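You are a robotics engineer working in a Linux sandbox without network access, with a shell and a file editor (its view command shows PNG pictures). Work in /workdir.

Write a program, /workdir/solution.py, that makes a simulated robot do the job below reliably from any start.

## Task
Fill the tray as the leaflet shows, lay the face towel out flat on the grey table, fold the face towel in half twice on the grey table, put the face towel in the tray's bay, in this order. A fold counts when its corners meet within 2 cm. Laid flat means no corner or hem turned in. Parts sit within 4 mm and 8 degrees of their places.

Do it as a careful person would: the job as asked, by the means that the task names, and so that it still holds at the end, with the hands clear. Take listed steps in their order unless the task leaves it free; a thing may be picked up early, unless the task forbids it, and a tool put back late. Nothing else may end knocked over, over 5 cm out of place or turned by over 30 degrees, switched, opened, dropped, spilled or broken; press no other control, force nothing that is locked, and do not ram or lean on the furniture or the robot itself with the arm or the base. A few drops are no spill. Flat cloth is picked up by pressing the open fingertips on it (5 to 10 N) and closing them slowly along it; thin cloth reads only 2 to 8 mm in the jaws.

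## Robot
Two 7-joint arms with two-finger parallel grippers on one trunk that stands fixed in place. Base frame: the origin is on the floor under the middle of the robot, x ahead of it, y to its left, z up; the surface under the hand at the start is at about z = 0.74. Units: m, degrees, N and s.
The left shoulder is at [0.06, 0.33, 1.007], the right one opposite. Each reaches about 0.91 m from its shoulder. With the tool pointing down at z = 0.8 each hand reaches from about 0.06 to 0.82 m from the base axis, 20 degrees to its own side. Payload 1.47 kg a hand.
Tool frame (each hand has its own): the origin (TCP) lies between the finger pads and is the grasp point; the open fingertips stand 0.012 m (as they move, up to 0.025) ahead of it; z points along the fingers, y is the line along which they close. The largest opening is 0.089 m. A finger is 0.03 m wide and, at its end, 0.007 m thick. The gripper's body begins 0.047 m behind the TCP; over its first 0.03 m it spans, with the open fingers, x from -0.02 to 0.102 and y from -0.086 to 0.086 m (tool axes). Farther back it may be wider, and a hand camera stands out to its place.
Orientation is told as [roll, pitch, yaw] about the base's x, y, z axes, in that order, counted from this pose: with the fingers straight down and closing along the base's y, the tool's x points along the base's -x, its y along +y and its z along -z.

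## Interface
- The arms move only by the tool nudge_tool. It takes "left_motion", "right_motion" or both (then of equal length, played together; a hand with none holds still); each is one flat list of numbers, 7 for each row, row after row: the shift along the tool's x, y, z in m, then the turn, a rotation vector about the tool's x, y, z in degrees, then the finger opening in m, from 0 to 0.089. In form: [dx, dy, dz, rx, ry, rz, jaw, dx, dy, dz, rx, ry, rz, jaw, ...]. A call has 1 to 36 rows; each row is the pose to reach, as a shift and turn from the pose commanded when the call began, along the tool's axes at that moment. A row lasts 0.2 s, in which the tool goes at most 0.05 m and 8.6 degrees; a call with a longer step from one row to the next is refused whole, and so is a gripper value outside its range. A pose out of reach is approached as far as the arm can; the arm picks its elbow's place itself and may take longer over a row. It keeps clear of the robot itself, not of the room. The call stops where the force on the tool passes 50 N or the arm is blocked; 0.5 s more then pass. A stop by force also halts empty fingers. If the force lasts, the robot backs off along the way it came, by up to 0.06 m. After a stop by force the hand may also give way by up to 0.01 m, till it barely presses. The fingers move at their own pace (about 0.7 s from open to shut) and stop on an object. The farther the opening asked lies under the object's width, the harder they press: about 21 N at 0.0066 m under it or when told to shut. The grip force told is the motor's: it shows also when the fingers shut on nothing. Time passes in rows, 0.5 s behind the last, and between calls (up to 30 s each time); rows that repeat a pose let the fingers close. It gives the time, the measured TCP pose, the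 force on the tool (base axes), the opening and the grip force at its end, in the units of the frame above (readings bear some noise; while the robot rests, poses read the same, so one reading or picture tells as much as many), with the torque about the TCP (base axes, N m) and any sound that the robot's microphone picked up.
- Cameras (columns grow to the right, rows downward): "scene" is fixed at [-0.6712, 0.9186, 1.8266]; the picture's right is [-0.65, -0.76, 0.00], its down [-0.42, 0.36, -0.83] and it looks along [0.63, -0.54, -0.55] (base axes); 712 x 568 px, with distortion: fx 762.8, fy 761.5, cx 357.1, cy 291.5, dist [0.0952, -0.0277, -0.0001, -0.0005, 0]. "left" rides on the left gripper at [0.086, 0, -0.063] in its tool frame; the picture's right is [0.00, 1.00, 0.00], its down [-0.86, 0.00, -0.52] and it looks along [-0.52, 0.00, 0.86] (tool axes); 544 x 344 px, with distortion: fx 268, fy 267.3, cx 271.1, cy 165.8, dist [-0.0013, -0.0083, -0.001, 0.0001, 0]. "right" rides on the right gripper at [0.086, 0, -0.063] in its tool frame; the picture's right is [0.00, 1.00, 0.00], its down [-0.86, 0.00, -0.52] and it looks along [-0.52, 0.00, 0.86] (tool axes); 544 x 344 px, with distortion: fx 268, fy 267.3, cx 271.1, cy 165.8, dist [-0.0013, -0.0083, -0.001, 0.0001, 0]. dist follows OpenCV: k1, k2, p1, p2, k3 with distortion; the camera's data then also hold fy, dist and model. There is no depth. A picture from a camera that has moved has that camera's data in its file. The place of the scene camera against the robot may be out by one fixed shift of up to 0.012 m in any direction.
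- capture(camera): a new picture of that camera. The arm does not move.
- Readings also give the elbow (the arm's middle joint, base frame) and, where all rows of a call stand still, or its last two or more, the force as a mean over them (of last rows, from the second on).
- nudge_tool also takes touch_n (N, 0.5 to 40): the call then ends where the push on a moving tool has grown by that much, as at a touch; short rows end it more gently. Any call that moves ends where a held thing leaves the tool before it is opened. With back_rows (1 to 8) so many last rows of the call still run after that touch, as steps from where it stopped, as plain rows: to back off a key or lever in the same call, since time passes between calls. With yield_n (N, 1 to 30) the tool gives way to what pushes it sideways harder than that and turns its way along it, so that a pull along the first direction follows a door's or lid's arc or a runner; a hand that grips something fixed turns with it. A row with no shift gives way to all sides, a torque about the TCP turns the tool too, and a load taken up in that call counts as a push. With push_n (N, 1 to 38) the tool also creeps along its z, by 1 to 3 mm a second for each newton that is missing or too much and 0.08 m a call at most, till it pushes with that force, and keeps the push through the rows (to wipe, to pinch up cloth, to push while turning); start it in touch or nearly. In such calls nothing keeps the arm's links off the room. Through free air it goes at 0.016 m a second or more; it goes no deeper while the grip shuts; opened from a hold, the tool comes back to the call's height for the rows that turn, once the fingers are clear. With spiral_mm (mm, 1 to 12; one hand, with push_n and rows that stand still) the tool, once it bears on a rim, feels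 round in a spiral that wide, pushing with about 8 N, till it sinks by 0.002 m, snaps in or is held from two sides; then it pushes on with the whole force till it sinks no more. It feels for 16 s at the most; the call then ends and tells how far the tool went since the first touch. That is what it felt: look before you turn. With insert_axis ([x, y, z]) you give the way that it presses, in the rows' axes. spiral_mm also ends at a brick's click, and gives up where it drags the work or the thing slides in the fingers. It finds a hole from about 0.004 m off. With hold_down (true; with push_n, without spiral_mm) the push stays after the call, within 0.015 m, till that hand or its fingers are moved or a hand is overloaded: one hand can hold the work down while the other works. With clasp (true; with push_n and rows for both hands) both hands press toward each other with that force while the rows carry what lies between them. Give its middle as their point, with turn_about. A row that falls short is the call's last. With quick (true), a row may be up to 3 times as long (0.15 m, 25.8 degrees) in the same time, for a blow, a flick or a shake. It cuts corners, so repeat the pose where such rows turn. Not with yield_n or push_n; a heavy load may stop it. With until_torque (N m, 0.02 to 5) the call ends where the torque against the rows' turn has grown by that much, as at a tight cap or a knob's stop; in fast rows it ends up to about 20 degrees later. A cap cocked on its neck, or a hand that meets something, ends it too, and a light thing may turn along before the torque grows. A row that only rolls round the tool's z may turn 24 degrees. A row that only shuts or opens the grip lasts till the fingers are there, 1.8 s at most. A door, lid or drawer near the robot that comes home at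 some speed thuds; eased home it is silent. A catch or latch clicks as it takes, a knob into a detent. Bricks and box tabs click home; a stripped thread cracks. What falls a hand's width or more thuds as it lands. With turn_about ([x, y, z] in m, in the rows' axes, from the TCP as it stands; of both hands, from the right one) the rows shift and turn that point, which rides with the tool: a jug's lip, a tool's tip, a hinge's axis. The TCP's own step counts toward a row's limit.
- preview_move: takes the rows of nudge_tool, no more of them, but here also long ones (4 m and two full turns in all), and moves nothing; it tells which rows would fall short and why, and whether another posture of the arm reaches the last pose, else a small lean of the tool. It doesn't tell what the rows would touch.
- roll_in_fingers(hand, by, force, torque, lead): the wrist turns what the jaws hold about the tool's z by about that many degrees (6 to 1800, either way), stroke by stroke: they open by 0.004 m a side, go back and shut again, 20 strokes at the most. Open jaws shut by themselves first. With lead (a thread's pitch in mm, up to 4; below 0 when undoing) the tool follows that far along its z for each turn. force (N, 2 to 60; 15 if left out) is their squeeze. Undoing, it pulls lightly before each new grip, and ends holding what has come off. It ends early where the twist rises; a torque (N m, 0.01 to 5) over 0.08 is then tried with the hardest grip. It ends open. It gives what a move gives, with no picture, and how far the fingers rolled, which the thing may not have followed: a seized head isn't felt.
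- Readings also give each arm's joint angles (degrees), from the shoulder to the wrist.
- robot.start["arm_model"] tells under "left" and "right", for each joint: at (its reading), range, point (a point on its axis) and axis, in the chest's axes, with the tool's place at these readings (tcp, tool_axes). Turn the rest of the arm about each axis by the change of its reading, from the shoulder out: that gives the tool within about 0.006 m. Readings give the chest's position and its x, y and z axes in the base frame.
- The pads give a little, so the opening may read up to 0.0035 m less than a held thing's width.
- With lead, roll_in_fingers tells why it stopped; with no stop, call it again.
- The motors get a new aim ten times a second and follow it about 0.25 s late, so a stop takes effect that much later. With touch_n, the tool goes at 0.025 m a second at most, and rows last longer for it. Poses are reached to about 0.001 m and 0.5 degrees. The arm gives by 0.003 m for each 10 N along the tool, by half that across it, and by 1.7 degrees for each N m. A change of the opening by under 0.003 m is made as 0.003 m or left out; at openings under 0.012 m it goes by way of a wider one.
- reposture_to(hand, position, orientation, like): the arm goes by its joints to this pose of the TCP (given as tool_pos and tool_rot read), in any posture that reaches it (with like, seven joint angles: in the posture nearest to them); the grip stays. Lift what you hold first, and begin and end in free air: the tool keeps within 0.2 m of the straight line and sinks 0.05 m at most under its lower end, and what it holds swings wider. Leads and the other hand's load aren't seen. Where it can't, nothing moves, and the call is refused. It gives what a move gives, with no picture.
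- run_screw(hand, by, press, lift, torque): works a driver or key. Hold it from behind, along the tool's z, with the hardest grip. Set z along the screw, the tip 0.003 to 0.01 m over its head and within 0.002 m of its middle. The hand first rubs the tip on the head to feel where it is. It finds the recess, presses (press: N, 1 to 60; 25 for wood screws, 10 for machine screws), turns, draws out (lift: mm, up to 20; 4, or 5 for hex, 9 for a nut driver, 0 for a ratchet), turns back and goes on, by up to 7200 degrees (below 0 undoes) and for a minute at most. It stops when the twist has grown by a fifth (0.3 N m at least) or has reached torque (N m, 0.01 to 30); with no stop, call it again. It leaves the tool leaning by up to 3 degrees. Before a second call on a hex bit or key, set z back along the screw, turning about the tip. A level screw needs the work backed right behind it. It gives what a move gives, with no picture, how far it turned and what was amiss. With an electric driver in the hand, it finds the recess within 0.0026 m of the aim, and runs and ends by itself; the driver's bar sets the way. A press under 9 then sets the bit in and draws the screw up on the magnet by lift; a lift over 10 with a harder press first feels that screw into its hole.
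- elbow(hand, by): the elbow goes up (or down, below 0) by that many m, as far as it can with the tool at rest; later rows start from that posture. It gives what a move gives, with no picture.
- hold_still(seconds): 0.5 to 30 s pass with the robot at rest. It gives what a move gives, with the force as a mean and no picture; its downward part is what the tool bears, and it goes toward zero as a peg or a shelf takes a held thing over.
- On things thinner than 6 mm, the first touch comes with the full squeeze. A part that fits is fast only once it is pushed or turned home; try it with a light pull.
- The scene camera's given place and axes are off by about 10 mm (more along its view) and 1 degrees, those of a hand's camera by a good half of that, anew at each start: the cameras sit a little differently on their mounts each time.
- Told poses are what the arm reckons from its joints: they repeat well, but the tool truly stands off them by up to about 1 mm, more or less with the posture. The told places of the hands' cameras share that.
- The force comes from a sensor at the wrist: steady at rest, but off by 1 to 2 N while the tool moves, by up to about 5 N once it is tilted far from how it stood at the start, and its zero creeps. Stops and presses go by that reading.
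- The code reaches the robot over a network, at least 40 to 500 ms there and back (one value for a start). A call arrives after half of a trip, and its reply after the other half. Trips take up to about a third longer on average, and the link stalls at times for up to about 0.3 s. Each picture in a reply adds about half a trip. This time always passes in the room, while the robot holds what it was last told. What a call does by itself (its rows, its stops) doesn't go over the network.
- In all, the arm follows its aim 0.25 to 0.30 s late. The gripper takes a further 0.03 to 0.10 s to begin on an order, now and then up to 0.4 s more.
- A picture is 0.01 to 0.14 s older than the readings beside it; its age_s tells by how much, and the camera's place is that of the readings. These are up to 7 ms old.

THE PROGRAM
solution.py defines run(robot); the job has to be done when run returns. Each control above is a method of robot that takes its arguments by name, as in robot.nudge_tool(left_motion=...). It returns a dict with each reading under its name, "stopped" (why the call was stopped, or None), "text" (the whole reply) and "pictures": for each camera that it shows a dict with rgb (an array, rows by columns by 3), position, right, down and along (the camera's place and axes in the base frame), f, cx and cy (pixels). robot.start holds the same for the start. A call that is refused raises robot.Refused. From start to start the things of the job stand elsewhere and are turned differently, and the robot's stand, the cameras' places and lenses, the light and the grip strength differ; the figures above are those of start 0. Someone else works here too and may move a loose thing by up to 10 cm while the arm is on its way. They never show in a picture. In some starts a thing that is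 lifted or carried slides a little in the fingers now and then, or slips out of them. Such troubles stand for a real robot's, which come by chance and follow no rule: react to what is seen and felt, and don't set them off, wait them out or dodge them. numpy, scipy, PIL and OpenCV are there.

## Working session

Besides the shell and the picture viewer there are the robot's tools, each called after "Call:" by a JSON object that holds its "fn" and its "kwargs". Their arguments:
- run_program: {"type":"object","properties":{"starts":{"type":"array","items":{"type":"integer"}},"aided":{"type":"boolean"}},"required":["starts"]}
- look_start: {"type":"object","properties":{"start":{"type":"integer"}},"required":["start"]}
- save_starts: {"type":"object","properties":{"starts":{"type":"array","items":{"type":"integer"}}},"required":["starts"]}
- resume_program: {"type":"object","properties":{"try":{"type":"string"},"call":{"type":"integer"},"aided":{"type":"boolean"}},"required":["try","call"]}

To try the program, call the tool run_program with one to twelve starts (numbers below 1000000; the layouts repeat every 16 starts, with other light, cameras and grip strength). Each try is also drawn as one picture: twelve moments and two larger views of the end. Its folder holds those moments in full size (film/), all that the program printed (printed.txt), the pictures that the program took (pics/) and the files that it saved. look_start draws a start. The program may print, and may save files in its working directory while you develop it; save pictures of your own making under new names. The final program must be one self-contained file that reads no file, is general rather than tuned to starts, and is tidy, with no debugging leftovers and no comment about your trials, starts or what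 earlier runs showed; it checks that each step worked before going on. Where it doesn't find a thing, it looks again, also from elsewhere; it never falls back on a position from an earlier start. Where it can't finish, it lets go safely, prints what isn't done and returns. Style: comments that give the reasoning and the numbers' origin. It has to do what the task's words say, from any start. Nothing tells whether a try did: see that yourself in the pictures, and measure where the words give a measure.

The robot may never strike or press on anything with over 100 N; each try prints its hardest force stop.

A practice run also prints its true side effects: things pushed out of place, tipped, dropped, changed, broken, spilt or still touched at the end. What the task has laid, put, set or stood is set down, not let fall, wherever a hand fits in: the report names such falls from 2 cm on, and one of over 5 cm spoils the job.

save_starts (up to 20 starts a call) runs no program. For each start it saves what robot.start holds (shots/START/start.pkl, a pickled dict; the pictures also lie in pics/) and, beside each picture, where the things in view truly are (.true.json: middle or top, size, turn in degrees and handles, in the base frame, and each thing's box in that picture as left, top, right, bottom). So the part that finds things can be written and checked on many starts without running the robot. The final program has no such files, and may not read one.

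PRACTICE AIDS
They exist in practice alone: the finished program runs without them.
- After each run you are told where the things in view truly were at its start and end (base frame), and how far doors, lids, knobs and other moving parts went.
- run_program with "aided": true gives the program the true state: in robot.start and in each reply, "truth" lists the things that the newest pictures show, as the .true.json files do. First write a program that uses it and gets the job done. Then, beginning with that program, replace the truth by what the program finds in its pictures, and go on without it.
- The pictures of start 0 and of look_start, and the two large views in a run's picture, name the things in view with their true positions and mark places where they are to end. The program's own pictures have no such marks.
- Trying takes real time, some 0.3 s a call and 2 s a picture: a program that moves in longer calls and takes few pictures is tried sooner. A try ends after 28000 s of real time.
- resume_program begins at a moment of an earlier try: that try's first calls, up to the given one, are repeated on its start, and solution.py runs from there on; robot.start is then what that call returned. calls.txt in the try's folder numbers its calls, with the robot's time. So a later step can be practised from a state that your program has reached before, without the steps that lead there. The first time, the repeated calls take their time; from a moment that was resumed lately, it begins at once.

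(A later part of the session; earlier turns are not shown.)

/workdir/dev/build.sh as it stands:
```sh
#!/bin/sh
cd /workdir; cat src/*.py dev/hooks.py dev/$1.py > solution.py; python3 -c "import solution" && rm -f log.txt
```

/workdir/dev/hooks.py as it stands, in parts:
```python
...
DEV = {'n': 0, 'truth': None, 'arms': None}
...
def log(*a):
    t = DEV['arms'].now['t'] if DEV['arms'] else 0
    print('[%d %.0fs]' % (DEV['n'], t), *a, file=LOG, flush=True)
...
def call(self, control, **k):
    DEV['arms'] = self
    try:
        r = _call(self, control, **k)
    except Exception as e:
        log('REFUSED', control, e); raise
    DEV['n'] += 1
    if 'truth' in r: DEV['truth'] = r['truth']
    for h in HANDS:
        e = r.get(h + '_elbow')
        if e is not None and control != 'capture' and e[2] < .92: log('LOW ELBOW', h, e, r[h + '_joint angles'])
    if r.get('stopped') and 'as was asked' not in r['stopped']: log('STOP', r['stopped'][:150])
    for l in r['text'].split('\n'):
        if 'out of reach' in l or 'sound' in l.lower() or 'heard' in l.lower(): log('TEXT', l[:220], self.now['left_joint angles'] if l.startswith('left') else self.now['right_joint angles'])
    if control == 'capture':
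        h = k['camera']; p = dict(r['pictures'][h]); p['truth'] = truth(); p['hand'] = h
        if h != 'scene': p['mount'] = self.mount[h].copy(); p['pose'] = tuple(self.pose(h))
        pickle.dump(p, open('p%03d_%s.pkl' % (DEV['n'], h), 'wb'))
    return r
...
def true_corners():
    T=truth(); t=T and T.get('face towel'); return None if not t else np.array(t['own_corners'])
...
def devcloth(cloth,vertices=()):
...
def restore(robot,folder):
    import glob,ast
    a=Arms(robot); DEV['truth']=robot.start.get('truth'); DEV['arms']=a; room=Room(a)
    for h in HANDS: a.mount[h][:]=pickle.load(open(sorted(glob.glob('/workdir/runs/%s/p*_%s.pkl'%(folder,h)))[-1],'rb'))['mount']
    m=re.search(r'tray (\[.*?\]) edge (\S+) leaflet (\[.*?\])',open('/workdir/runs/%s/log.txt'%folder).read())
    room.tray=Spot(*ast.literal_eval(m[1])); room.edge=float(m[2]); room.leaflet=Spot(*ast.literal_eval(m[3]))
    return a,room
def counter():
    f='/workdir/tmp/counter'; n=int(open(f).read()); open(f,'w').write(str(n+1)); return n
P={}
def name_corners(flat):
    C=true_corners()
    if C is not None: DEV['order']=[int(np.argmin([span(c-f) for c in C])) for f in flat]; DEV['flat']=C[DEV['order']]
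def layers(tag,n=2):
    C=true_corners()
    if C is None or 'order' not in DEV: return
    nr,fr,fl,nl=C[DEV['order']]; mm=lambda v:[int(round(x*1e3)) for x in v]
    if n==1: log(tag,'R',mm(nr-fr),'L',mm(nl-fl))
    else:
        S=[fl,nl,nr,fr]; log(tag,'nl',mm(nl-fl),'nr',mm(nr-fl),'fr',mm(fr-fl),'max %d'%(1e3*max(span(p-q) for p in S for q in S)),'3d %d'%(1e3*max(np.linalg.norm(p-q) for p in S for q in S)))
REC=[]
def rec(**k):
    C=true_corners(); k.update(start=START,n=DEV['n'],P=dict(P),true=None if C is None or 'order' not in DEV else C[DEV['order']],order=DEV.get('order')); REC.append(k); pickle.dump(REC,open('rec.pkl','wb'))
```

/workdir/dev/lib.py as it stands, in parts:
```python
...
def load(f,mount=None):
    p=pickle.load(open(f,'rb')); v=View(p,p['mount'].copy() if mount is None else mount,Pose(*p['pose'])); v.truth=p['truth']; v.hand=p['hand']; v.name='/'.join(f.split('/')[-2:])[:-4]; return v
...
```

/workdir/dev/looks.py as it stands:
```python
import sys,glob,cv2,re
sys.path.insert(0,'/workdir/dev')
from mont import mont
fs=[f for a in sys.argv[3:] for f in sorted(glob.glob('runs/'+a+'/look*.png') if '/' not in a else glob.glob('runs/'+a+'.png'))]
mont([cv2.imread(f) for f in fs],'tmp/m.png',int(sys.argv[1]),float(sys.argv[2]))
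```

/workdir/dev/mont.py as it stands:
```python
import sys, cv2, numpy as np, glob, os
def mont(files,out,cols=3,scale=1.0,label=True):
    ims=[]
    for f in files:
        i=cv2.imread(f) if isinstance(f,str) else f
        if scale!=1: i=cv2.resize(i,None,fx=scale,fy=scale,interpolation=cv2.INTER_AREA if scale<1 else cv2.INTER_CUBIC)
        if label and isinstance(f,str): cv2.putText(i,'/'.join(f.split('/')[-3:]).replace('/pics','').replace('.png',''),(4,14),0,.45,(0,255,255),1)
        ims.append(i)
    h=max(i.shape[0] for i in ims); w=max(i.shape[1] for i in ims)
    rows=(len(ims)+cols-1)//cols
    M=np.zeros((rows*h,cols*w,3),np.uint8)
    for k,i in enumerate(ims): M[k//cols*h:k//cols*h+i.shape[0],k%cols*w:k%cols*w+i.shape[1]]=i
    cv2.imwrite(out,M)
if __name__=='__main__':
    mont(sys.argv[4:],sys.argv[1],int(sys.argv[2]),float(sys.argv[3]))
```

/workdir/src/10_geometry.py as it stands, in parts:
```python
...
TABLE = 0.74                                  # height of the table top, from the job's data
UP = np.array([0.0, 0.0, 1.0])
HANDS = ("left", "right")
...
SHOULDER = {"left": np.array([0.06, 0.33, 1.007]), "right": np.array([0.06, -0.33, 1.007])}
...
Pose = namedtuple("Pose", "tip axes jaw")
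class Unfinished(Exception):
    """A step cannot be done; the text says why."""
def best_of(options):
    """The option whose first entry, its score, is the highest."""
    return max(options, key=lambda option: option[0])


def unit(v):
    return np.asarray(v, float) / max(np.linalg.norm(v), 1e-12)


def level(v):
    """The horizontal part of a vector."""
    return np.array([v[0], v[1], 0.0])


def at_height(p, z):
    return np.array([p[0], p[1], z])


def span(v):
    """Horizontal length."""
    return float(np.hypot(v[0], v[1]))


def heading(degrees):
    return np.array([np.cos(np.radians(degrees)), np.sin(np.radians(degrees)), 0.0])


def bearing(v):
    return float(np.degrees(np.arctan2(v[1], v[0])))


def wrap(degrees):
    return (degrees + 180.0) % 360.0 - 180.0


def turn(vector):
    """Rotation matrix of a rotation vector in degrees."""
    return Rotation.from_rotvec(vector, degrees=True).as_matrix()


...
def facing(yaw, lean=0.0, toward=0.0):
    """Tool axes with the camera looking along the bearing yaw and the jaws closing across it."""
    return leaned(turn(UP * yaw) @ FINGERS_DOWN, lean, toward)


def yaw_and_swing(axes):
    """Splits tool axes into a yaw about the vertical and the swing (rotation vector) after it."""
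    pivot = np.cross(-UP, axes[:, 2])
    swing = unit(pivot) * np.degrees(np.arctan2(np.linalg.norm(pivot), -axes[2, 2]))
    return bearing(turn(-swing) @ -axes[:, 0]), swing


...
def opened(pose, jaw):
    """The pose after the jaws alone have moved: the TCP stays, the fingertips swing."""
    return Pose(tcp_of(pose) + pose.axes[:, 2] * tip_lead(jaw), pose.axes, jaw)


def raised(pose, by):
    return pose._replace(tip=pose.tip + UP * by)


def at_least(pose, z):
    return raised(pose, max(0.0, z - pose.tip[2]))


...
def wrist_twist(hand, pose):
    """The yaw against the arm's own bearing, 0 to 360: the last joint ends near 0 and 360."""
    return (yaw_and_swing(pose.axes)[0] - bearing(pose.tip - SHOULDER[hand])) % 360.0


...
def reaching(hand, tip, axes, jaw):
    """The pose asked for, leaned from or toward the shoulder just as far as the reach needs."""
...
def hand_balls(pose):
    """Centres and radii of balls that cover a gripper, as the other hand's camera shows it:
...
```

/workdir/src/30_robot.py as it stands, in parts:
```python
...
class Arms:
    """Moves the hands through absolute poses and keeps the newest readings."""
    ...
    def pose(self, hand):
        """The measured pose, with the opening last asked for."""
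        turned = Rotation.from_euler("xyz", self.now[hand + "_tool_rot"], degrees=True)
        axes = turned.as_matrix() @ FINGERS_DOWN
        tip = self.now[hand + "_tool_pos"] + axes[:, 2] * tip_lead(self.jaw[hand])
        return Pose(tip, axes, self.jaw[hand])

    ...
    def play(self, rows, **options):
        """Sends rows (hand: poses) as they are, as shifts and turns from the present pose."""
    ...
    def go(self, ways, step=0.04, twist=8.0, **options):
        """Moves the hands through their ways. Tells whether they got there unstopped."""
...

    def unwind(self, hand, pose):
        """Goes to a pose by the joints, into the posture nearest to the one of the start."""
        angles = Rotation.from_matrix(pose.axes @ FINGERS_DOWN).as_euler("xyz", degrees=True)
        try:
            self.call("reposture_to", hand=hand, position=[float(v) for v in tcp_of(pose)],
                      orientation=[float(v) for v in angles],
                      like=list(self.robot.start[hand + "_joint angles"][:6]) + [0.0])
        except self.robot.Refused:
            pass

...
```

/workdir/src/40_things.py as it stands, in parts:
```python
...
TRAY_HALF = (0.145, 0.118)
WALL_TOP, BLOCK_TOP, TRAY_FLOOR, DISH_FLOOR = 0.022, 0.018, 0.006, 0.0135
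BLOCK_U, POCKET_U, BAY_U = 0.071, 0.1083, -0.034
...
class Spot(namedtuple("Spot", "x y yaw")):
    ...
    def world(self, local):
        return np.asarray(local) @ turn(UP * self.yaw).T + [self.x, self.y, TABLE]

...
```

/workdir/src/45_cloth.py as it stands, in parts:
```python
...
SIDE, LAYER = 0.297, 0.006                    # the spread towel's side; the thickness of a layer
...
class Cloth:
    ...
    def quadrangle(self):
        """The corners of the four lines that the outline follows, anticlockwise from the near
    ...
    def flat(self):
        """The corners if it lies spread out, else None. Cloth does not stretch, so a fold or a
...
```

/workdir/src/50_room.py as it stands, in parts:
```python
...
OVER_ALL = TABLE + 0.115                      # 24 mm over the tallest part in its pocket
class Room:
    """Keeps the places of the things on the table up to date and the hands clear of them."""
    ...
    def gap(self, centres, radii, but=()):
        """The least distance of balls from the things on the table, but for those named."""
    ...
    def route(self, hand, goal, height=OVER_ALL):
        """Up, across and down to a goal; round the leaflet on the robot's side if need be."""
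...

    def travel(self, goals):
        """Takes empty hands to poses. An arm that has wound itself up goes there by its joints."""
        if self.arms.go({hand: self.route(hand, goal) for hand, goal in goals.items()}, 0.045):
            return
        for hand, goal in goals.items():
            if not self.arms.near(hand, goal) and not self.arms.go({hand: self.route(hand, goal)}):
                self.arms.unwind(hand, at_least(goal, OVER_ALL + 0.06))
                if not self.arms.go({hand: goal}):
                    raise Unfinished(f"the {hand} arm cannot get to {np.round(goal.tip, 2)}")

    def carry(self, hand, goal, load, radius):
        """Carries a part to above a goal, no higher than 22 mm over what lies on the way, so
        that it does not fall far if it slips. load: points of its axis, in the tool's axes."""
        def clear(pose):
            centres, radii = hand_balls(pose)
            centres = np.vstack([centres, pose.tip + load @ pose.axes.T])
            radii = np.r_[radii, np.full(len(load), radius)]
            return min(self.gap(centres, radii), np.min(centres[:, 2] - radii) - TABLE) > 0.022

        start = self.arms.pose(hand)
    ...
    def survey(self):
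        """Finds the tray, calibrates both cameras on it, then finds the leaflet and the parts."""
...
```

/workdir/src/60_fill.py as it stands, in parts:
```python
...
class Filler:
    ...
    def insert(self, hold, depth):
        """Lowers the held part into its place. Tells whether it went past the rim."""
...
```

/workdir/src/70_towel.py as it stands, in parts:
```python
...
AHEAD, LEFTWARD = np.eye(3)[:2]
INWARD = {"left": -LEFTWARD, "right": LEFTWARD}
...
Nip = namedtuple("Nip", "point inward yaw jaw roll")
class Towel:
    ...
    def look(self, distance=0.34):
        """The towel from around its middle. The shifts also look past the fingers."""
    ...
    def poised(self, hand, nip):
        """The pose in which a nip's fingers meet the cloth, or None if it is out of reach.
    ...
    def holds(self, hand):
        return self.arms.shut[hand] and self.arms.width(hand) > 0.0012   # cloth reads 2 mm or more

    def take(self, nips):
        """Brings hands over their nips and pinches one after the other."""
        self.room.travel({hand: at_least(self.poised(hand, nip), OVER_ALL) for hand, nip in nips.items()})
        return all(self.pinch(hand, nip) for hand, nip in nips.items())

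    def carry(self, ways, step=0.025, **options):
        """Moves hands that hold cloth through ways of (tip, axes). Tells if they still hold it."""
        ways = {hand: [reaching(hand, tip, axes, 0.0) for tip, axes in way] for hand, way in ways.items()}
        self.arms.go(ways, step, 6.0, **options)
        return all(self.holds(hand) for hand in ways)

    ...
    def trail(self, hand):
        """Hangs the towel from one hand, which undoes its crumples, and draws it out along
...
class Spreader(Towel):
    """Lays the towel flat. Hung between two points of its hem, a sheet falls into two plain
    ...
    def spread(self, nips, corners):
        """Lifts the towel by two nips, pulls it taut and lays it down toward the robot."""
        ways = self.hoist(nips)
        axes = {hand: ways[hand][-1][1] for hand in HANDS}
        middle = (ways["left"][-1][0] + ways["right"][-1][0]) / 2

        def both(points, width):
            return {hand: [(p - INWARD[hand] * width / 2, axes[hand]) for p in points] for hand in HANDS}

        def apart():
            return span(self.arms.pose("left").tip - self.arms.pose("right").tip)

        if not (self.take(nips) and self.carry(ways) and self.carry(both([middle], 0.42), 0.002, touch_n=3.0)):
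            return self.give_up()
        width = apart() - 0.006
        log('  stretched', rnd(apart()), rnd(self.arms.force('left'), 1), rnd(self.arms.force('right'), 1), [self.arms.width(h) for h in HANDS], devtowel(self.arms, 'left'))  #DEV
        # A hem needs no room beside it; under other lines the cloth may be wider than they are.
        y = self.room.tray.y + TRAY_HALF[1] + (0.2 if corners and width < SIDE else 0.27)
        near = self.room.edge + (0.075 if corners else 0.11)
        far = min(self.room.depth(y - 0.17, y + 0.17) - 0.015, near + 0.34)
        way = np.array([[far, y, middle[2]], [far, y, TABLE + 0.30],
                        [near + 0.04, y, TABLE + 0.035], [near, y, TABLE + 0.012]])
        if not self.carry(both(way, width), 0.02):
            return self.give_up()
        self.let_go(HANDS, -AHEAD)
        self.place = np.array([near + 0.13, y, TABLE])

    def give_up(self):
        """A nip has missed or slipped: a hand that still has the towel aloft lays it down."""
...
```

```bash
cd /workdir; for r in 026 027; do grep -v 'LOOK\|True\|\[\[' runs/${r}_start15/log.txt | cut -d']' -f2- | cut -c1-110; done
```

```text
 {'trace': 1, 'off1': 0.005, 'drag2': 0.07, 'tilt2': 55}
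   ridge [(0.0045, 0.006), (0.0057, 0.006)]
   hang R [-21, 15, -36] L [-9, 11, -2]
   laid2 R [-25, 14, -35] L [-8, 11, -2]
        [6.0, 5.0, -131.0]
   laid3 R [10, 9, -18] L [-7, 11, 1]
        [16.0, 6.0, -117.0]
   laid4 R [13, 10, -7] L [-7, 12, 2]
        [61.0, 7.0, -77.0]
   laid5 R [11, 14, -6] L [-24, 11, 2]
        [127.0, 6.0, -27.0]
   laid6 R [25, 13, -7] L [-5, 9, -4]
        [133.0, 7.0, -7.0]
 FOLD1 R [25, 13, -7] L [-5, 9, -4]
   ridge [(0.0075, 0.012)]
   hang nl [-12, -22, -27] nr [-1, -53, -18] fr [-23, -59, -25] max 63 3d 68
   laid2 nl [-10, -25, -27] nr [1, -50, -19] fr [-21, -57, -27] max 60 3d 66
        [76.0, 42.0, -95.0]
   laid3 nl [-7, -33, -18] nr [2, -44, -16] fr [-20, -55, -18] max 58 3d 61
        [76.0, 35.0, -99.0]
   laid4 nl [-5, -70, 0] nr [1, -77, 4] fr [-19, -90, 10] max 91 3d 92
        [73.0, -1.0, -77.0]
   laid5 nl [-9, -67, 0] nr [-3, -72, 4] fr [-20, -79, 12] max 81 3d 82
        [76.0, -44.0, -27.0]
   laid6 nl [-11, -65, 0] nr [-4, -69, 4] fr [-21, -73, 12] max 75 3d 76
        [76.0, -52.0, -14.0]
 FOLD2 nl [-11, -66, 0] nr [-4, -69, 4] fr [-21, -74, 12] max 76 3d 77
 {'trace': 1, 'off1': 0.005, 'tilt1': 0, 'jaw1': 0.04, 'drag2': 0.07, 'tilt2': 0, 'jaw2': 0.06}
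   ridge [(0.0046, 0.0039), (0.0037, 0.0044)]
   hang R [-15, 5, -33] L [-11, 0, -28]
   laid2 R [-13, 5, -32] L [-3, -2, -26]
        [-1.0, 18.0, -121.0]
   laid3 R [17, 2, -7] L [10, -1, -5]
        [10.0, 18.0, -111.0]
   laid4 R [17, 2, -6] L [11, -1, -5]
        [54.0, 18.0, -72.0]
   laid5 R [6, 2, -6] L [4, -2, -5]
        [112.0, 19.0, -20.0]
   laid6 R [9, 1, -7] L [14, -3, -4]
        [118.0, 20.0, -7.0]
 FOLD1 R [10, 1, -7] L [13, -3, -4]
   ridge [(0.0076, 0.0109)]
   hang nl [6, -4, -5] nr [6, -35, -5] fr [-3, -43, 2] max 43 3d 43
   laid2 nl [7, -9, -5] nr [6, -40, -5] fr [-3, -52, 2] max 52 3d 52
        [61.0, 22.0, -119.0]
   laid3 nl [10, -28, 0] nr [8, -46, 0] fr [-1, -55, 0] max 55 3d 55
        [61.0, 29.0, -116.0]
   laid4 nl [6, -31, 0] nr [4, -44, 0] fr [-5, -56, 6] max 56 3d 56
        [65.0, -15.0, -77.0]
   laid5 nl [5, -31, 0] nr [3, -43, 0] fr [-6, -55, 6] max 55 3d 55
        [65.0, -66.0, -27.0]
   laid6 nl [4, -31, 0] nr [1, -42, 0] fr [-7, -46, 11] max 46 3d 47
        [66.0, -81.0, -15.0]
 FOLD2 nl [5, -31, 0] nr [2, -42, 0] fr [-6, -46, 11] max 46 3d 47
```

```bash
cd /workdir && ls runs/027_start15/*.pkl | head -30 | xargs -n1 basename | tr '\n' ' '; python3 - <<'E'
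import pickle,glob,cv2,sys
sys.path.insert(0,'dev')
from mont import mont
fs=sorted(glob.glob('runs/027_start15/p*_left.pkl'))
ims=[pickle.load(open(f,'rb'))['rgb'][...,::-1].copy() for f in fs]
mont([ims[i] for i in (3,5,7,11,13,15)],'tmp/m.png',3,1.0)
E
```

```text
p002_left.pkl p004_left.pkl p006_left.pkl p014_left.pkl p016_left.pkl p018_left.pkl p020_left.pkl p022_left.pkl p026_left.pkl p028_left.pkl p030_left.pkl p037_left.pkl p039_left.pkl p041_left.pkl p043_left.pkl p045_left.pkl p049_left.pkl p051_left.pkl p053_left.pkl 
```

View /workdir/tmp/m.png

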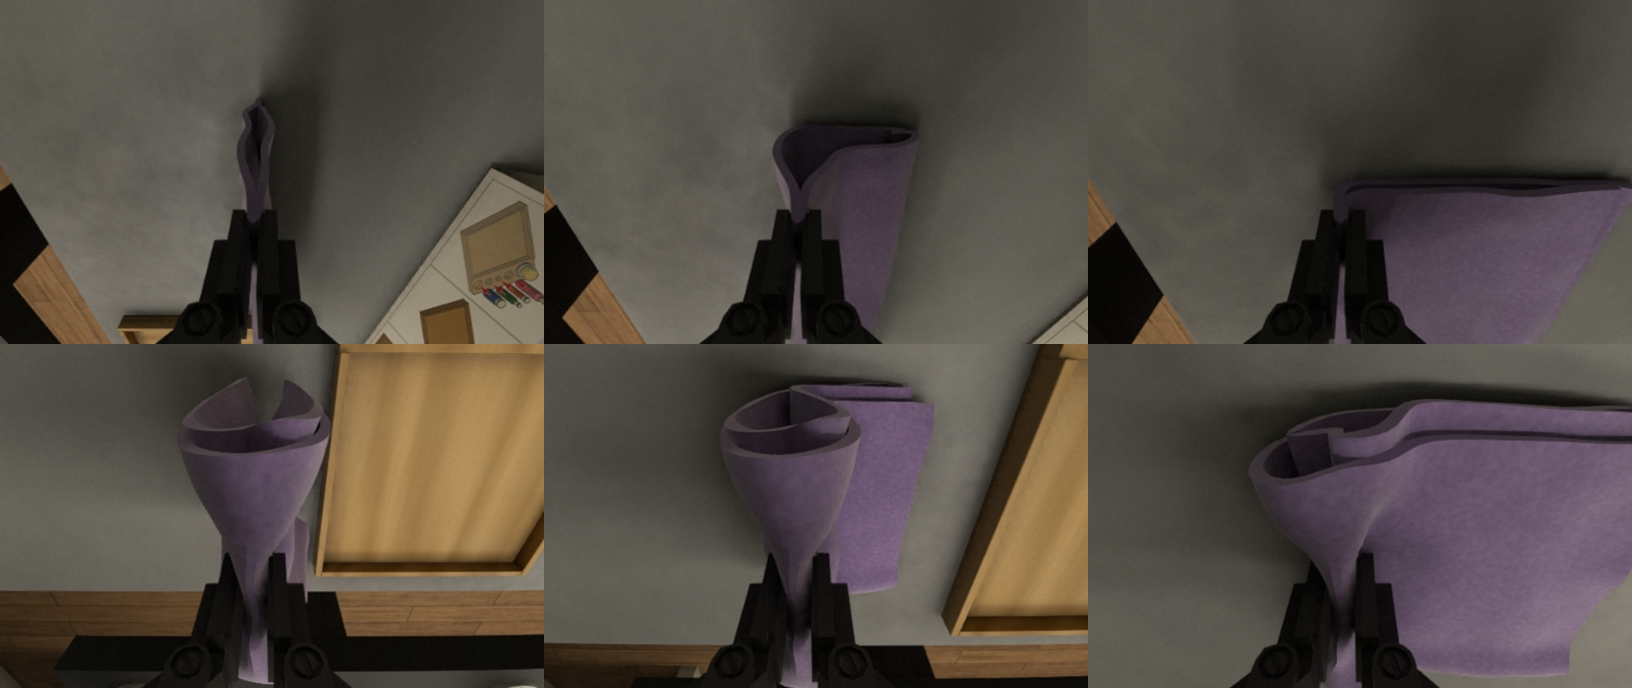

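```bash
cd /workdir && cp src/80_fold.py dev/mountain_fold.txt && cat > src/80_fold.py <<'E'


class Folder(Towel):
    """Folds the flat towel's near half over its far half, then the left half over the right."""

    def arc(self, hand, end):
        """The way (tip, axes) over to an end. It stays inside the circle round the crease and
        comes in flat, so the half that lies is never pulled and the other is never slack."""
        here, way = self.arms.pose(hand), []
        for f, rise in ((0.03, 0.03), (0.12, 0.06), (0.3, 0.08), (0.5, 0.08), (0.7, 0.05),
                        (0.85, 0.018), (0.92, 0.006), (1.0, 0.0)):
            tip = at_height(here.tip + f * (end - here.tip), end[2] + rise)
            way.append((tip, facing(yaw_and_swing(here.axes)[0])))
        return way

    def leave(self, hands, onward, jaw):
        """Opens only the leading finger, so that the held edge falls onward."""
        rows = {}
        for hand in hands:
            here, width = self.arms.pose(hand), self.arms.width(hand)
            rows[hand] = [Pose(here.tip + onward * (j - width) / 2 * P.get('lead', 1.0), here.axes, j)
                          for j in np.r_[np.linspace(width, jaw, 6)[1:], jaw]]
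            self.arms.shut[hand] = False
        self.arms.play(rows)
        self.arms.go({hand: [reaching(hand, *raised(rows[hand][-1], h)) for h in (0.02, 0.1)] for hand in hands}, step=0.015)

    def first(self, flat):
        near_right, far_right, far_left, near_left = flat
        ahead, leftward = unit(far_left + far_right - near_left - near_right), unit(far_left - far_right)
        nips, ends, depth = {}, {}, P.get('depth1', 0.024)
        for hand, near, far, side in (("left", near_left, far_left, -1), ("right", near_right, far_right, 1)):
            nips[hand] = Nip(near + ahead * depth + leftward * side * 0.018, ahead, bearing(ahead) - 90 * side, depth + 0.018, 6.0)
            ends[hand] = at_height(far - ahead * (depth + P.get('short1', -0.003) + side * P.get('rot', 0.005))
                                   + leftward * (side * 0.018 - P.get('shift', 0.008)), TABLE + P.get('low1', 0.015))
        if not self.take(nips):
            return False
        if not self.carry({hand: self.arc(hand, ends[hand]) for hand in HANDS}, 0.015):
            return False
        layers('  end1', 1)  #DEV
        rec(stage='end1', tips=[self.arms.pose(h) [:2] for h in HANDS], ends=ends)  #DEV
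        self.leave(HANDS, ahead, 0.045)
        self.place = flat.mean(0) + ahead * SIDE / 4
        return True

    def second(self, half):
        near_right, far_right, far_left, near_left = half
        rightward = unit(far_right - far_left)
        ahead, depth = np.cross(UP, rightward), P.get('depth2', 0.036)
        start = far_left - ahead * P.get('ex', 0.05)
        nip = Nip(start + rightward * depth + UP * LAYER, rightward, bearing(ahead) + 180, depth + 0.022, 10.0)
        if not self.take({"left": nip}):
            return False
        end = start + rightward * (SIDE - depth - P.get('short2', 0.0)) + ahead * P.get('skew2', 0.0)
        if not self.carry({"left": self.arc("left", at_height(end, TABLE + P.get('low2', 0.028)))}, 0.015):
            return False
        layers('  end2')  #DEV
        rec(stage='end2', tips=[self.arms.pose('left')[:2]], ends=end)  #DEV
        self.leave(["left"], rightward, 0.055)
        self.place = half.mean(0) + rightward * SIDE / 4
        return True

    def move(self, quarter, goal):
        """Takes the twice folded towel by its closed left edge and lays its middle at a goal."""
        near_right, far_right, far_left, near_left = quarter
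        ahead = unit(far_left - near_left)
        leftward, depth, ex = np.cross(UP, ahead), P.get('depth3', 0.04), P.get('ex3', 0.06)
        start = far_left - ahead * ex
        nip = Nip(start - leftward * depth + UP * 3 * LAYER, -leftward, bearing(ahead) + 180, depth + 0.025, 12.0)
        if not self.take({"left": nip}):
            return False
        here = self.arms.pose("left")
        axes = facing(180)
        end = goal + AHEAD * (0.075 - ex) + LEFTWARD * (0.075 - depth + 0.01)
        steps = ((0.0, 0.028), (0.01, 0.034), (0.035, 0.07), (0.07, 0.11), (0.10, 0.135), (0.105, 0.175))
        way = [(at_height(here.tip, TABLE + z) - leftward * back, here.axes if z < 0.05 else facing(nip.yaw)) for back, z in steps[1:]]
        way += [(end - LEFTWARD * back + UP * z, axes) for back, z in steps[::-1]]
        if not self.carry({"left": way[:6]}, 0.015):
            return False
        layers('  hang')  #DEV
        if not self.carry({"left": way[6:]}, 0.012):
            return False
        layers('  end3')  #DEV
        self.leave(["left"], LEFTWARD, 0.06)
        self.place = goal
        return True

    def peel(self, points, jaw, yaws):
        poses = {h: reaching(h, at_height(p, TABLE + 0.04), facing(yaws[h]), jaw) for h, p in points.items()}
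        self.room.travel({h: at_least(p, OVER_ALL) for h, p in poses.items()})
        self.arms.go(poses)
        for h, p in poses.items():
            self.arms.go({h: raised(p, -0.04)}, step=0.005, touch_n=2.0)
        self.arms.play({h: [opened(self.arms.pose(h), j) for j in np.r_[np.linspace(jaw, 0.004, 6)[1:], 0, 0]] for h in poses}, push_n=5.0)
        for h in poses:
            self.arms.shut[h] = True
        log('  peel', [self.arms.width(h) for h in poses])  #DEV
E
python3 - <<'E'
s=open('/workdir/dev/hooks.py').read()
i=s.index("        S=[fl,nl,nr,fr]"); j=s.index("REC=[]")
s=s[:i]+"""        S=[fl,nl,nr,fr]; log(tag,'L2',mm(nr-fr),'L3',mm(nl-fr),'L4',mm(fl-fr),'max %d'%(1e3*max(span(p-q) for p in S for q in S)))
"""+s[j:]
open('/workdir/dev/hooks.py','w').write(s)
E
cat > dev/g1.py <<'E'
def run(robot):
    a,room=restore(robot,'017_start%d'%START); n=counter()
    P.update([dict(),dict(),dict(),dict()][n]); log(P)
    F=Folder(room); c=F.look(); flat=c.quadrangle()[0]; name_corners(flat)
    log(F.first(flat)); c=F.look(.26); devcloth(c); layers('FOLD1',1); half,stray=c.quadrangle()
    log(F.second(half)); c=F.look(.22); devcloth(c); layers('FOLD2'); q=c.quadrangle()[0]
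    log(F.move(q,room.tray.world([BAY_U,0,TRAY_FLOOR]))); c=F.look(.22); devcloth(c); layers('STOW')
E
sh dev/build.sh g1; echo 0 > tmp/counter
```

```text
(no output)
```

Call:
{"fn": "resume_program", "kwargs": {"try": "017_start15", "call": 65, "aided": true}}

```text
start 15: the program ran to its end; ended at 244 s after 49 calls; force stops 0; side effects: none; picture: runs/028_start15/film.png
truly, at the start (base frame, m): small soap dish middle [0.478, -0.232, 0.751], turned -169.0 degrees; bath foam bottle middle [0.737, -0.329, 0.782], turned 107.0 degrees; lip balm stick middle [0.7, -0.274, 0.771], turned -161.0 degrees; body oil bottle middle [0.734, -0.127, 0.776], turned 38.0 degrees; foot soak jar middle [0.697, -0.428, 0.766], turned -167.0 degrees; round guest soap middle [0.54, -0.308, 0.751], turned -91.0 degrees; face towel middle [0.601, 0.304, 0.758], its own corners [[0.56, 0.377, 0.743], [0.485, 0.288, 0.743], [0.735, 0.198, 0.743], [0.623, 0.429, 0.744]], 42% lying open; grey table top [0.72, 0.159, 0.74], turned 90.0 degrees; tray's bay top [0.511, -0.066, 0.746], turned 90.0 degrees; guest tray middle [0.545, -0.066, 0.751], turned -90.0 degrees; ball roller middle [0.52, -1.005, 0.758], turned -90.0 degrees
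truly, at the end (base frame, m): small soap dish middle [0.478, -0.232, 0.751], turned -169.0 degrees; bath foam bottle middle [0.737, -0.329, 0.782], turned 107.0 degrees; lip balm stick middle [0.7, -0.274, 0.771], turned -161.0 degrees; body oil bottle middle [0.734, -0.127, 0.776], turned 38.0 degrees; foot soak jar middle [0.697, -0.428, 0.766], turned -167.0 degrees; round guest soap middle [0.54, -0.308, 0.751], turned -91.0 degrees; face towel middle [0.559, -0.059, 0.767], its own corners [[0.653, -0.068, 0.764], [0.654, -0.026, 0.761], [0.642, -0.042, 0.76], [0.639, -0.052, 0.76]], 22% lying open; grey table top [0.72, 0.159, 0.74], turned 90.0 degrees; tray's bay top [0.511, -0.066, 0.746], turned 90.0 degrees; guest tray middle [0.545, -0.066, 0.751], turned -90.0 degrees; leaflet middle [0.914, 0.1, 0.873], turned -100.0 degrees
```

```bash
cd /workdir; for r in 028; do grep -v 'LOOK\|True\|\[\[' runs/${r}_start15/log.txt | cut -d']' -f2- | cut -c1-110; done; python3 dev/looks.py 3 1 028_start15
```

```text
 {}
   pinch left touch 0.0030 end 0.0033 w 0.0044 corner3 [-2.0, 10.0, 3.0]
   pinch right touch 0.0024 end 0.0025 w 0.0039 corner2 [-0.0, -4.0, 5.0]
   end1 R [-41, 3, 13] L [-21, -15, 15]
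 FOLD1 R [-12, -2, 12] L [-5, -10, 13]
   pinch left touch 0.0063 end 0.0053 w 0.0075 corner0 [32.0, 18.0, 10.0]
   end2 L2 [-11, -2, 10] L3 [-11, 39, 45] L4 [-31, 58, 41] max 65
 FOLD2 L2 [-11, -3, 8] L3 [-8, 16, 14] L4 [-3, 30, 28] max 33
   pinch left touch 0.0084 end 0.0108 w 0.0127 corner0 [51.0, -91.0, 16.0]
 TEXT left hand out of reach, approached as far as the arm can: row 27 (row 27: joint 1 at its end (1 is at th
   hang L2 [-4, -24, 5] L3 [-7, -31, 28] L4 [0, -51, 51] max 51
 TEXT left hand out of reach, approached as far as the arm can: row 1 (row 1: joint 1 at its end (1 is at the 
   end3 L2 [-3, -24, 4] L3 [-5, -33, 27] L4 [3, -54, 50] max 54
 TEXT left hand out of reach, approached as far as the arm can: row 7 (row 7: joint 1 at its end (1 is at the 
 STOW L2 [-12, -16, -1] L3 [-15, -26, -1] L4 [-1, -42, 3] max 42
```

View /workdir/tmp/m.png

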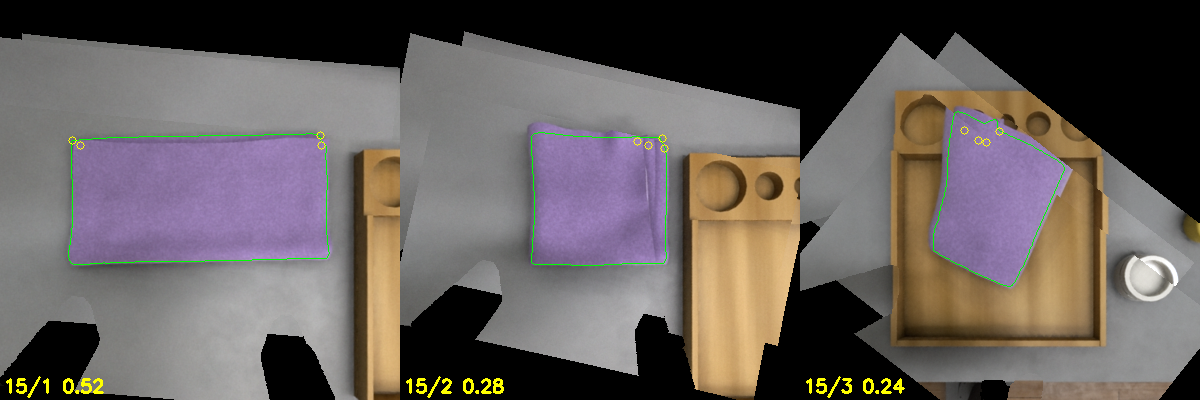

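```bash
cd /workdir && grep TEXT runs/028_start15/log.txt | cut -c1-400; python3 - <<'E'
import pickle,glob
s=pickle.load(open(sorted(glob.glob('shots/*/start.pkl'))[0],'rb'))
for h in ('left','right'):
    m=s['arm_model'][h]
    print(h, {k:v for k,v in m.items() if k!='joints'} if isinstance(m,dict) else '')
    for j in (m['joints'] if isinstance(m,dict) else m): print('  ',j)
E
```

```text
[40 234s] TEXT left hand out of reach, approached as far as the arm can: row 27 (row 27: joint 1 at its end (1 is at the shoulder); short by 0.004 m and 0.0 degrees) [175.2, -68.7, -90.2, 68.0, -69.6, 97.7, 64.5]
[41 234s] TEXT left hand out of reach, approached as far as the arm can: row 1 (row 1: joint 1 at its end (1 is at the shoulder); short by 0.009 m and 0.0 degrees) [175.6, -68.8, -90.4, 67.9, -69.6, 97.6, 65.2]
[43 238s] TEXT left hand out of reach, approached as far as the arm can: row 7 (row 7: joint 1 at its end (1 is at the shoulder); short by 0.003 m and 0.0 degrees) [175.6, -61.1, -89.2, 61.6, -64.2, 103.8, 60.9]
left {'at': [40.08, -12.61, -13.43, 118.86, -3.1, 73.34, -152.25], 'range': [[-175.0, 175.0], [-116.0, 118.0], [-175.0, 175.0], [-3.0, 181.0], [-175.0, 175.0], [-95.0, 178.0], [-175.0, 175.0]], 'point': [[0.06, 0.33, 0.0], [0.06, 0.33, 0.0], [0.011, 0.3712, 0.2859], [0.057, 0.3484, 0.2971], [0.3688, 0.1886, 0.2736], [0.3688, 0.1886, 0.2736], [0.4362, 0.1531, 0.1768]], 'axis': [[0.0, 0.0, -1.0], [0.6438, 0.7652, 0.0], [0.1671, -0.1406, -0.9759], [0.4527, 0.8902, -0.0507], [-0.8477, 0.4473, 0.285], [0.467, 0.8843, 0.0012], [-0.002, -0.0003, 1.0]], 'slides': [False, False, False, False, False, False, False], 'tcp': [0.4365, 0.1531, 0.027], 'tool_axes': [[-1.0, 0.0016, -0.002], [0.0016, 1.0, 0.0003], [0.002, 0.0003, -1.0]]}Traceback (most recent call last):
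  File "<stdin>", line 6, in <module>
KeyError: 'joints'
```

```bash
cd /workdir && python3 - <<'E'
import pickle,glob
s=pickle.load(open(sorted(glob.glob('shots/*/start.pkl'))[0],'rb'))
m=s['arm_model']['right']; print(m['at'],m['range'],m['axis'][:3])
E
cat > src/80_fold.py <<'E'


class Folder(Towel):
    """Folds the flat towel's near half over its far half, then the right half over the left."""

    def arc(self, hand, end, lean=0.0):
        """The way (tip, axes) over to an end. It stays inside the circle round the crease and
        comes in flat, so the half that lies is never pulled and the other is never slack."""
        here, way = self.arms.pose(hand), []
        for f, rise in ((0.03, 0.03), (0.12, 0.06), (0.3, 0.08), (0.5, 0.08), (0.7, 0.05),
                        (0.85, 0.018), (0.92, 0.006), (1.0, 0.0)):
            tip = at_height(here.tip + f * (end - here.tip), end[2] + rise)
            way.append((tip, facing(yaw_and_swing(here.axes)[0], lean * min(1, f / 0.7), bearing(here.tip - end))))
        return way

    def leave(self, hands, onward, jaw):
        """Opens only the leading finger, so that the held edge falls onward."""
        rows = {}
        for hand in hands:
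            here, width = self.arms.pose(hand), self.arms.width(hand)
            rows[hand] = [Pose(here.tip + onward * (j - width) / 2, here.axes, j)
                          for j in np.r_[np.linspace(width, jaw, 6)[1:], jaw]]
            self.arms.shut[hand] = False
        self.arms.play(rows)
        self.arms.go({hand: [reaching(hand, *raised(rows[hand][-1], h)) for h in (0.02, 0.1)] for hand in hands}, step=0.015)

    def slip_off(self, hands, onward, jaw):
        rows, outs = {}, {}
        for hand in hands:
            here, width = self.arms.pose(hand), self.arms.width(hand)
            across = here.axes[:, 1] * np.sign(here.axes[:, 1] @ -onward)
            rows[hand] = [Pose(here.tip + across * (j - width) / 2, here.axes, j) for j in np.linspace(width, jaw, 5)[1:]]
            last = rows[hand][-1]
            outs[hand] = [last._replace(tip=last.tip + onward * 0.035 + UP * 0.003), last._replace(tip=last.tip + onward * 0.06 + UP * 0.1)]
            self.arms.shut[hand] = False
        self.arms.play(rows)
        self.arms.go(outs, step=0.012)

    def first(self, flat):
        near_right, far_right, far_left, near_left = flat
        ahead, leftward = unit(far_left + far_right - near_left - near_right), unit(far_left - far_right)
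        nips, ends, depth = {}, {}, P.get('depth1', 0.024)
        for hand, near, far, side in (("left", near_left, far_left, -1), ("right", near_right, far_right, 1)):
            nips[hand] = Nip(near + ahead * depth + leftward * side * 0.018, ahead, bearing(ahead) - 90 * side, depth + 0.018, 6.0)
            ends[hand] = at_height(far - ahead * (depth + P.get('short1', -0.009) - side * P.get('rot', 0.003))
                                   + leftward * (side * 0.018 + P.get('shift', 0.008)), TABLE + P.get('low1', 0.015))
        if not self.take(nips):
            return False
        if not self.carry({hand: self.arc(hand, ends[hand]) for hand in HANDS}, 0.015):
            return False
        layers('  end1', 1)  #DEV
        rec(stage='end1', tips=[self.arms.pose(h) [:2] for h in HANDS], ends=ends)  #DEV
        self.leave(HANDS, ahead, 0.045)
        self.place = flat.mean(0) + ahead * SIDE / 4
        return True

    def ridge(self, poses, push=7.0):
        self.room.travel({h: at_least(p, OVER_ALL) for h, p in poses.items()})
        self.arms.go({h: raised(p, 0.02) for h, p in poses.items()}, step=0.025)
        for h, p in poses.items():
            self.arms.go({h: raised(p, -0.03)}, step=0.005, touch_n=2.0)
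        self.arms.play({h: [opened(self.arms.pose(h), j) for j in np.r_[np.linspace(p.jaw, 0.004, 8)[1:], 0, 0]] for h, p in poses.items()}, push_n=push)
        for h in poses:
            self.arms.shut[h] = True
        log('  ridge', [self.arms.width(h) for h in poses])  #DEV
        return all(self.holds(h) for h in poses)

    def mountain(self, flat):
        near_right, far_right, far_left, near_left = flat
        ahead, leftward = unit(far_left + far_right - near_left - near_right), unit(far_left - far_right)
        middles = {"left": (near_left + far_left) / 2 - leftward * 0.02, "right": (near_right + far_right) / 2 + leftward * 0.02}
        yaws = {"left": -90, "right": 90}
        if not self.ridge({h: reaching(h, middles[h], facing(bearing(ahead) + yaws[h]), P.get('jaw1', 0.05)) for h in HANDS}):
            return False
        width = span(middles["left"] - middles["right"])
        end = np.array([max(self.room.edge + 0.12, 0.41), self.room.tray.y + TRAY_HALF[1] + 0.215, TABLE])
        self.place = end + AHEAD * 0.07
        drag, way = 0.01, -AHEAD + LEFTWARD * P.get('oblique', 0.0)
        steps = ((0.135 + drag, 0.17, 0.0), (0.135 + drag, 0.15, 0.0), (0.11 + drag, 0.12, 0.2), (0.065 + drag, 0.08, 0.6), (0.015 + drag, 0.03, 1.0), (0.0, 0.016, 1.0))
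        ways = {h: [(at_height(self.arms.pose(h).tip, TABLE + 0.17), self.arms.pose(h).axes)] +
                [(end - INWARD[h] * width / 2 - way * back + UP * z, facing(yaws[h], 45 * f, 0)) for back, z, f in steps] for h in HANDS}
        if not self.carry({h: w[:2] for h, w in ways.items()}, 0.02):
            return False
        layers('  hang', 1)  #DEV
        if not self.carry({h: w[2:] for h, w in ways.items()}, 0.012):
            return False
        self.slip_off(HANDS, -AHEAD, 0.045)
        return True

    def second(self, half):
        near_right, far_right, far_left, near_left = half
        leftward = unit(far_left - far_right)
        ahead, depth = np.cross(leftward, UP), P.get('depth2', 0.036)
        start = far_right - ahead * P.get('ex', 0.04)
        nip = Nip(start + leftward * depth + UP * LAYER, leftward, bearing(ahead) + 180, depth + 0.02, 10.0)
        if not self.take({"left": nip}):
            return False
        end = start + leftward * (SIDE - depth - P.get('short2', -0.014)) + ahead * P.get('skew2', 0.0)
        if not self.carry({"left": self.arc("left", at_height(end, TABLE + P.get('low2', 0.024)), P.get('lean2', 50))}, 0.015):
            return False
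        layers('  end2')  #DEV
        rec(stage='end2', tips=[self.arms.pose('left')[:2]], ends=end)  #DEV
        self.arms.look('left')  #DEV
        self.slip_off(["left"], leftward, 0.035)
        self.place = half.mean(0) + leftward * SIDE / 4
        return True

    def move(self, quarter, side, goal, onward):
        """Takes the twice folded towel by a side and lays its middle at a goal."""
        first, last = quarter[side], quarter[(side + 1) % 4]
        inward, depth = np.cross(UP, unit(last - first)), P.get('depth3', 0.042)
        point = first + (last - first) * P.get('at3', 0.5) + inward * depth
        spin = wrap(bearing(onward) - bearing(-inward))
        options = []
        for by in (90, -90):
            nip = Nip(at_height(point, TABLE + 3.5 * LAYER), inward, bearing(inward) + by, depth + 0.022, 12.0)
            pose = self.poised("left", nip)
            end = goal + turn(UP * spin) @ level(point - quarter.mean(0))
            if pose:
                twists = np.array([wrist_twist("left", pose), wrist_twist("left", Pose(end, facing(nip.yaw + spin), 0))])
                options.append((-np.abs(twists - 180).max() - 100 * (self.room.gap(*hand_balls(Pose(end + UP * 0.028, facing(nip.yaw + spin), 0.03))) < 0.005), nip))
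        nip = best_of(options)[1]
        if not self.take({"left": nip}):
            return False
        here = self.arms.pose("left")
        end = end + onward * 0.01
        steps = ((0.0, 0.028), (0.01, 0.034), (0.035, 0.07), (0.07, 0.11), (0.10, 0.135), (0.105, 0.175))
        way = [(at_height(here.tip, TABLE + z) + inward * back, here.axes if z < 0.05 else facing(nip.yaw)) for back, z in steps[1:]]
        way += [(end - onward * back + UP * z, facing(nip.yaw + spin)) for back, z in steps[::-1]]
        if not self.carry({"left": way[:5]}, 0.015) or not self.carry({"left": way[5:6]}, 0.025):
            return False
        layers('  hang')  #DEV
        self.arms.look('left')  #DEV
        if not self.carry({"left": way[6:]}, 0.012):
            return False
        self.leave(["left"], onward, 0.055)
        self.place = goal
        return spin

    def peel(self, point, across):
        self.ridge({"left": reaching("left", at_height(point, TABLE + 0.02), facing(across + 90), 0.03)}, 5.0)
        self.trail("left")
E
python3 - <<'E'
s=open('/workdir/dev/hooks.py').read()
i=s.index("        S=[fl,nl,nr,fr]"); j=s.index("REC=[]")
s=s[:i]+"""        S=[fl,nl,nr,fr] if not P.get('M') else [nl,fl,fr,nr]; R=turn(UP*DEV.get('spin',0)); log(tag,*sum([['L%d'%(k+1),mm((S[k]-S[0])@R)] for k in (1,2,3)],[]),'max %d'%(1e3*max(span(p-q) for p in S for q in S)))
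"""+s[j:]
s=s.replace("    for h in HANDS:\n        e = r.get","    if control!='capture': print(DEV['n'],r['left_joint angles'],r['right_joint angles'],r['left_tool_pos'],r['right_tool_pos'],file=open('joints.txt','a'))\n    for h in HANDS:\n        e = r.get")
s=s.replace("P=dict(P),","P=dict(P),spin=DEV.get('spin',0),")
open('/workdir/dev/hooks.py','w').write(s)

s=open('/workdir/src/30_robot.py').read()
s=s.replace('''        """Goes to a pose by the joints, into the posture nearest to the one of the start."""''','''        """Goes to a pose by the joints, into the plain posture: elbow up, nothing twisted."""''')
s=s.replace('''like=list(self.robot.start[hand + "_joint angles"][:6]) + [0.0])''','''like=[0.0, 20.0, 0.0, 110.0, 0.0, 80.0, 0.0])''')
s=s.replace('''    def unwind(self''','''    def wound(self, hand):
        """Whether the upper arm has swung over backward. The first joint's range then ends
        just where the arm points ahead."""
        return abs(self.now[hand + "_joint angles"][0]) > 115

    def unwind(self''')
open('/workdir/src/30_robot.py','w').write(s)
s=open('/workdir/src/50_room.py').read()
i=s.index("    def travel(self"); j=s.index("    def carry(self")
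s=s[:i]+'''    def travel(self, goals):
        """Takes empty hands to poses. An arm that has wound itself up is set right by its
        joints, high up and near its shoulder, where the swing of that meets nothing."""
        self.arms.go({hand: self.route(hand, goal) for hand, goal in goals.items()}, 0.045)
        for hand, goal in goals.items():
            if not self.arms.near(hand, goal) and not self.arms.wound(hand):
                self.arms.go({hand: self.route(hand, goal)})
            if self.arms.wound(hand) or not self.arms.near(hand, goal):
                way = bearing(goal.tip - SHOULDER[hand])
                home = Pose(at_height(SHOULDER[hand], TABLE + 0.3) + heading(way) * 0.38,
                            facing(way + 180), self.arms.jaw[hand])
                log('UNWIND', hand, self.arms.now[hand + '_joint angles'])  #DEV
                self.arms.go({hand: self.route(hand, home)}, 0.045)
                self.arms.unwind(hand, home)
                log('  unwound', hand, self.arms.now[hand + '_joint angles'])  #DEV
                if not self.arms.go({hand: self.route(hand, goal)}, 0.045):
                    raise Unfinished(f"the {hand} arm cannot get to {np.round(goal.tip, 2)}")

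'''+s[j:]
open('/workdir/src/50_room.py','w').write(s)
s=open('/workdir/src/70_towel.py').read()
s=s.replace("(0.2 if corners and width < SIDE else 0.27)","(0.22 if corners and width < SIDE else 0.27)")
open('/workdir/src/70_towel.py','w').write(s)
E
cat > dev/g3.py <<'E'
def run(robot):
    a=Arms(robot); DEV['truth']=robot.start.get('truth'); room=Room(a); room.survey(); S=Spreader(room); F=Folder(room); k=START//16
    for cycle in range(3):
      try:
        P.clear(); DEV['spin']=0; j=k+cycle
        P.update([dict(),dict(M=1),dict(depth1=.032),dict(M=1,jaw1=.065,oblique=.6)][j%4]); P.update([dict(side=0),dict(side=3,ex=.03),dict(side=0,ex=.055,at3=.65)][j%3])
        flat=S.run(); name_corners(flat); rec(stage=0,quad=flat); log('CYCLE',cycle,DEV['order'],P)
        if not (F.mountain if P.get('M') else F.first)(flat): log('FAIL1'); S.give_up(); continue
        c=F.look(.26); devcloth(c); layers('FOLD1',1); half,stray=c.quadrangle(); rec(stage=1,quad=half,stray=stray)
        if not F.second(half): log('FAIL2'); S.give_up(); continue
        c=F.look(.22); devcloth(c); layers('FOLD2'); q,stray=c.quadrangle(); rec(stage=2,quad=q,stray=stray)
        spin=F.move(q,P['side'],room.tray.world([BAY_U-.01,0,TRAY_FLOOR]),-AHEAD)
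        if spin is False: log('FAIL3'); S.give_up(); continue
        DEV['spin']=spin
        c=F.look(.22); devcloth(c); layers('STOW'); q,stray=c.quadrangle(); rec(stage=3,quad=q,stray=stray)
        if a.now['t']>470: break
        C=true_corners().mean(0); d=unit(level(C-q.mean(0))); F.peel(C-d*.047,bearing(d) if abs(wrap(bearing(d)))<90 else bearing(d)+180); S.place=F.place
      except Unfinished as e: log('UNFINISHED',e); break
E
cat >> dev/hooks.py <<'E'
_look=Spreader.look
def look(self,*a):
    if self.arms.now['t']>P.get('cap',640) and 'CAP' in globals(): raise Unfinished('time cap')
    return _look(self,*a)
Spreader.look=look
E
echo 'CAP=1' >> dev/g3.py; sh dev/build.sh g3
```

```text
[66.93, -23.84, -53.06, 118.46, -19.34, 77.15, -159.22] [[-175.0, 175.0], [-116.0, 118.0], [-175.0, 175.0], [-3.0, 181.0], [-175.0, 175.0], [-95.0, 178.0], [-175.0, 175.0]] [[0.0, 0.0, 1.0], [-0.9201, 0.3918, 0.0], [-0.1583, -0.3718, 0.9147]]
```

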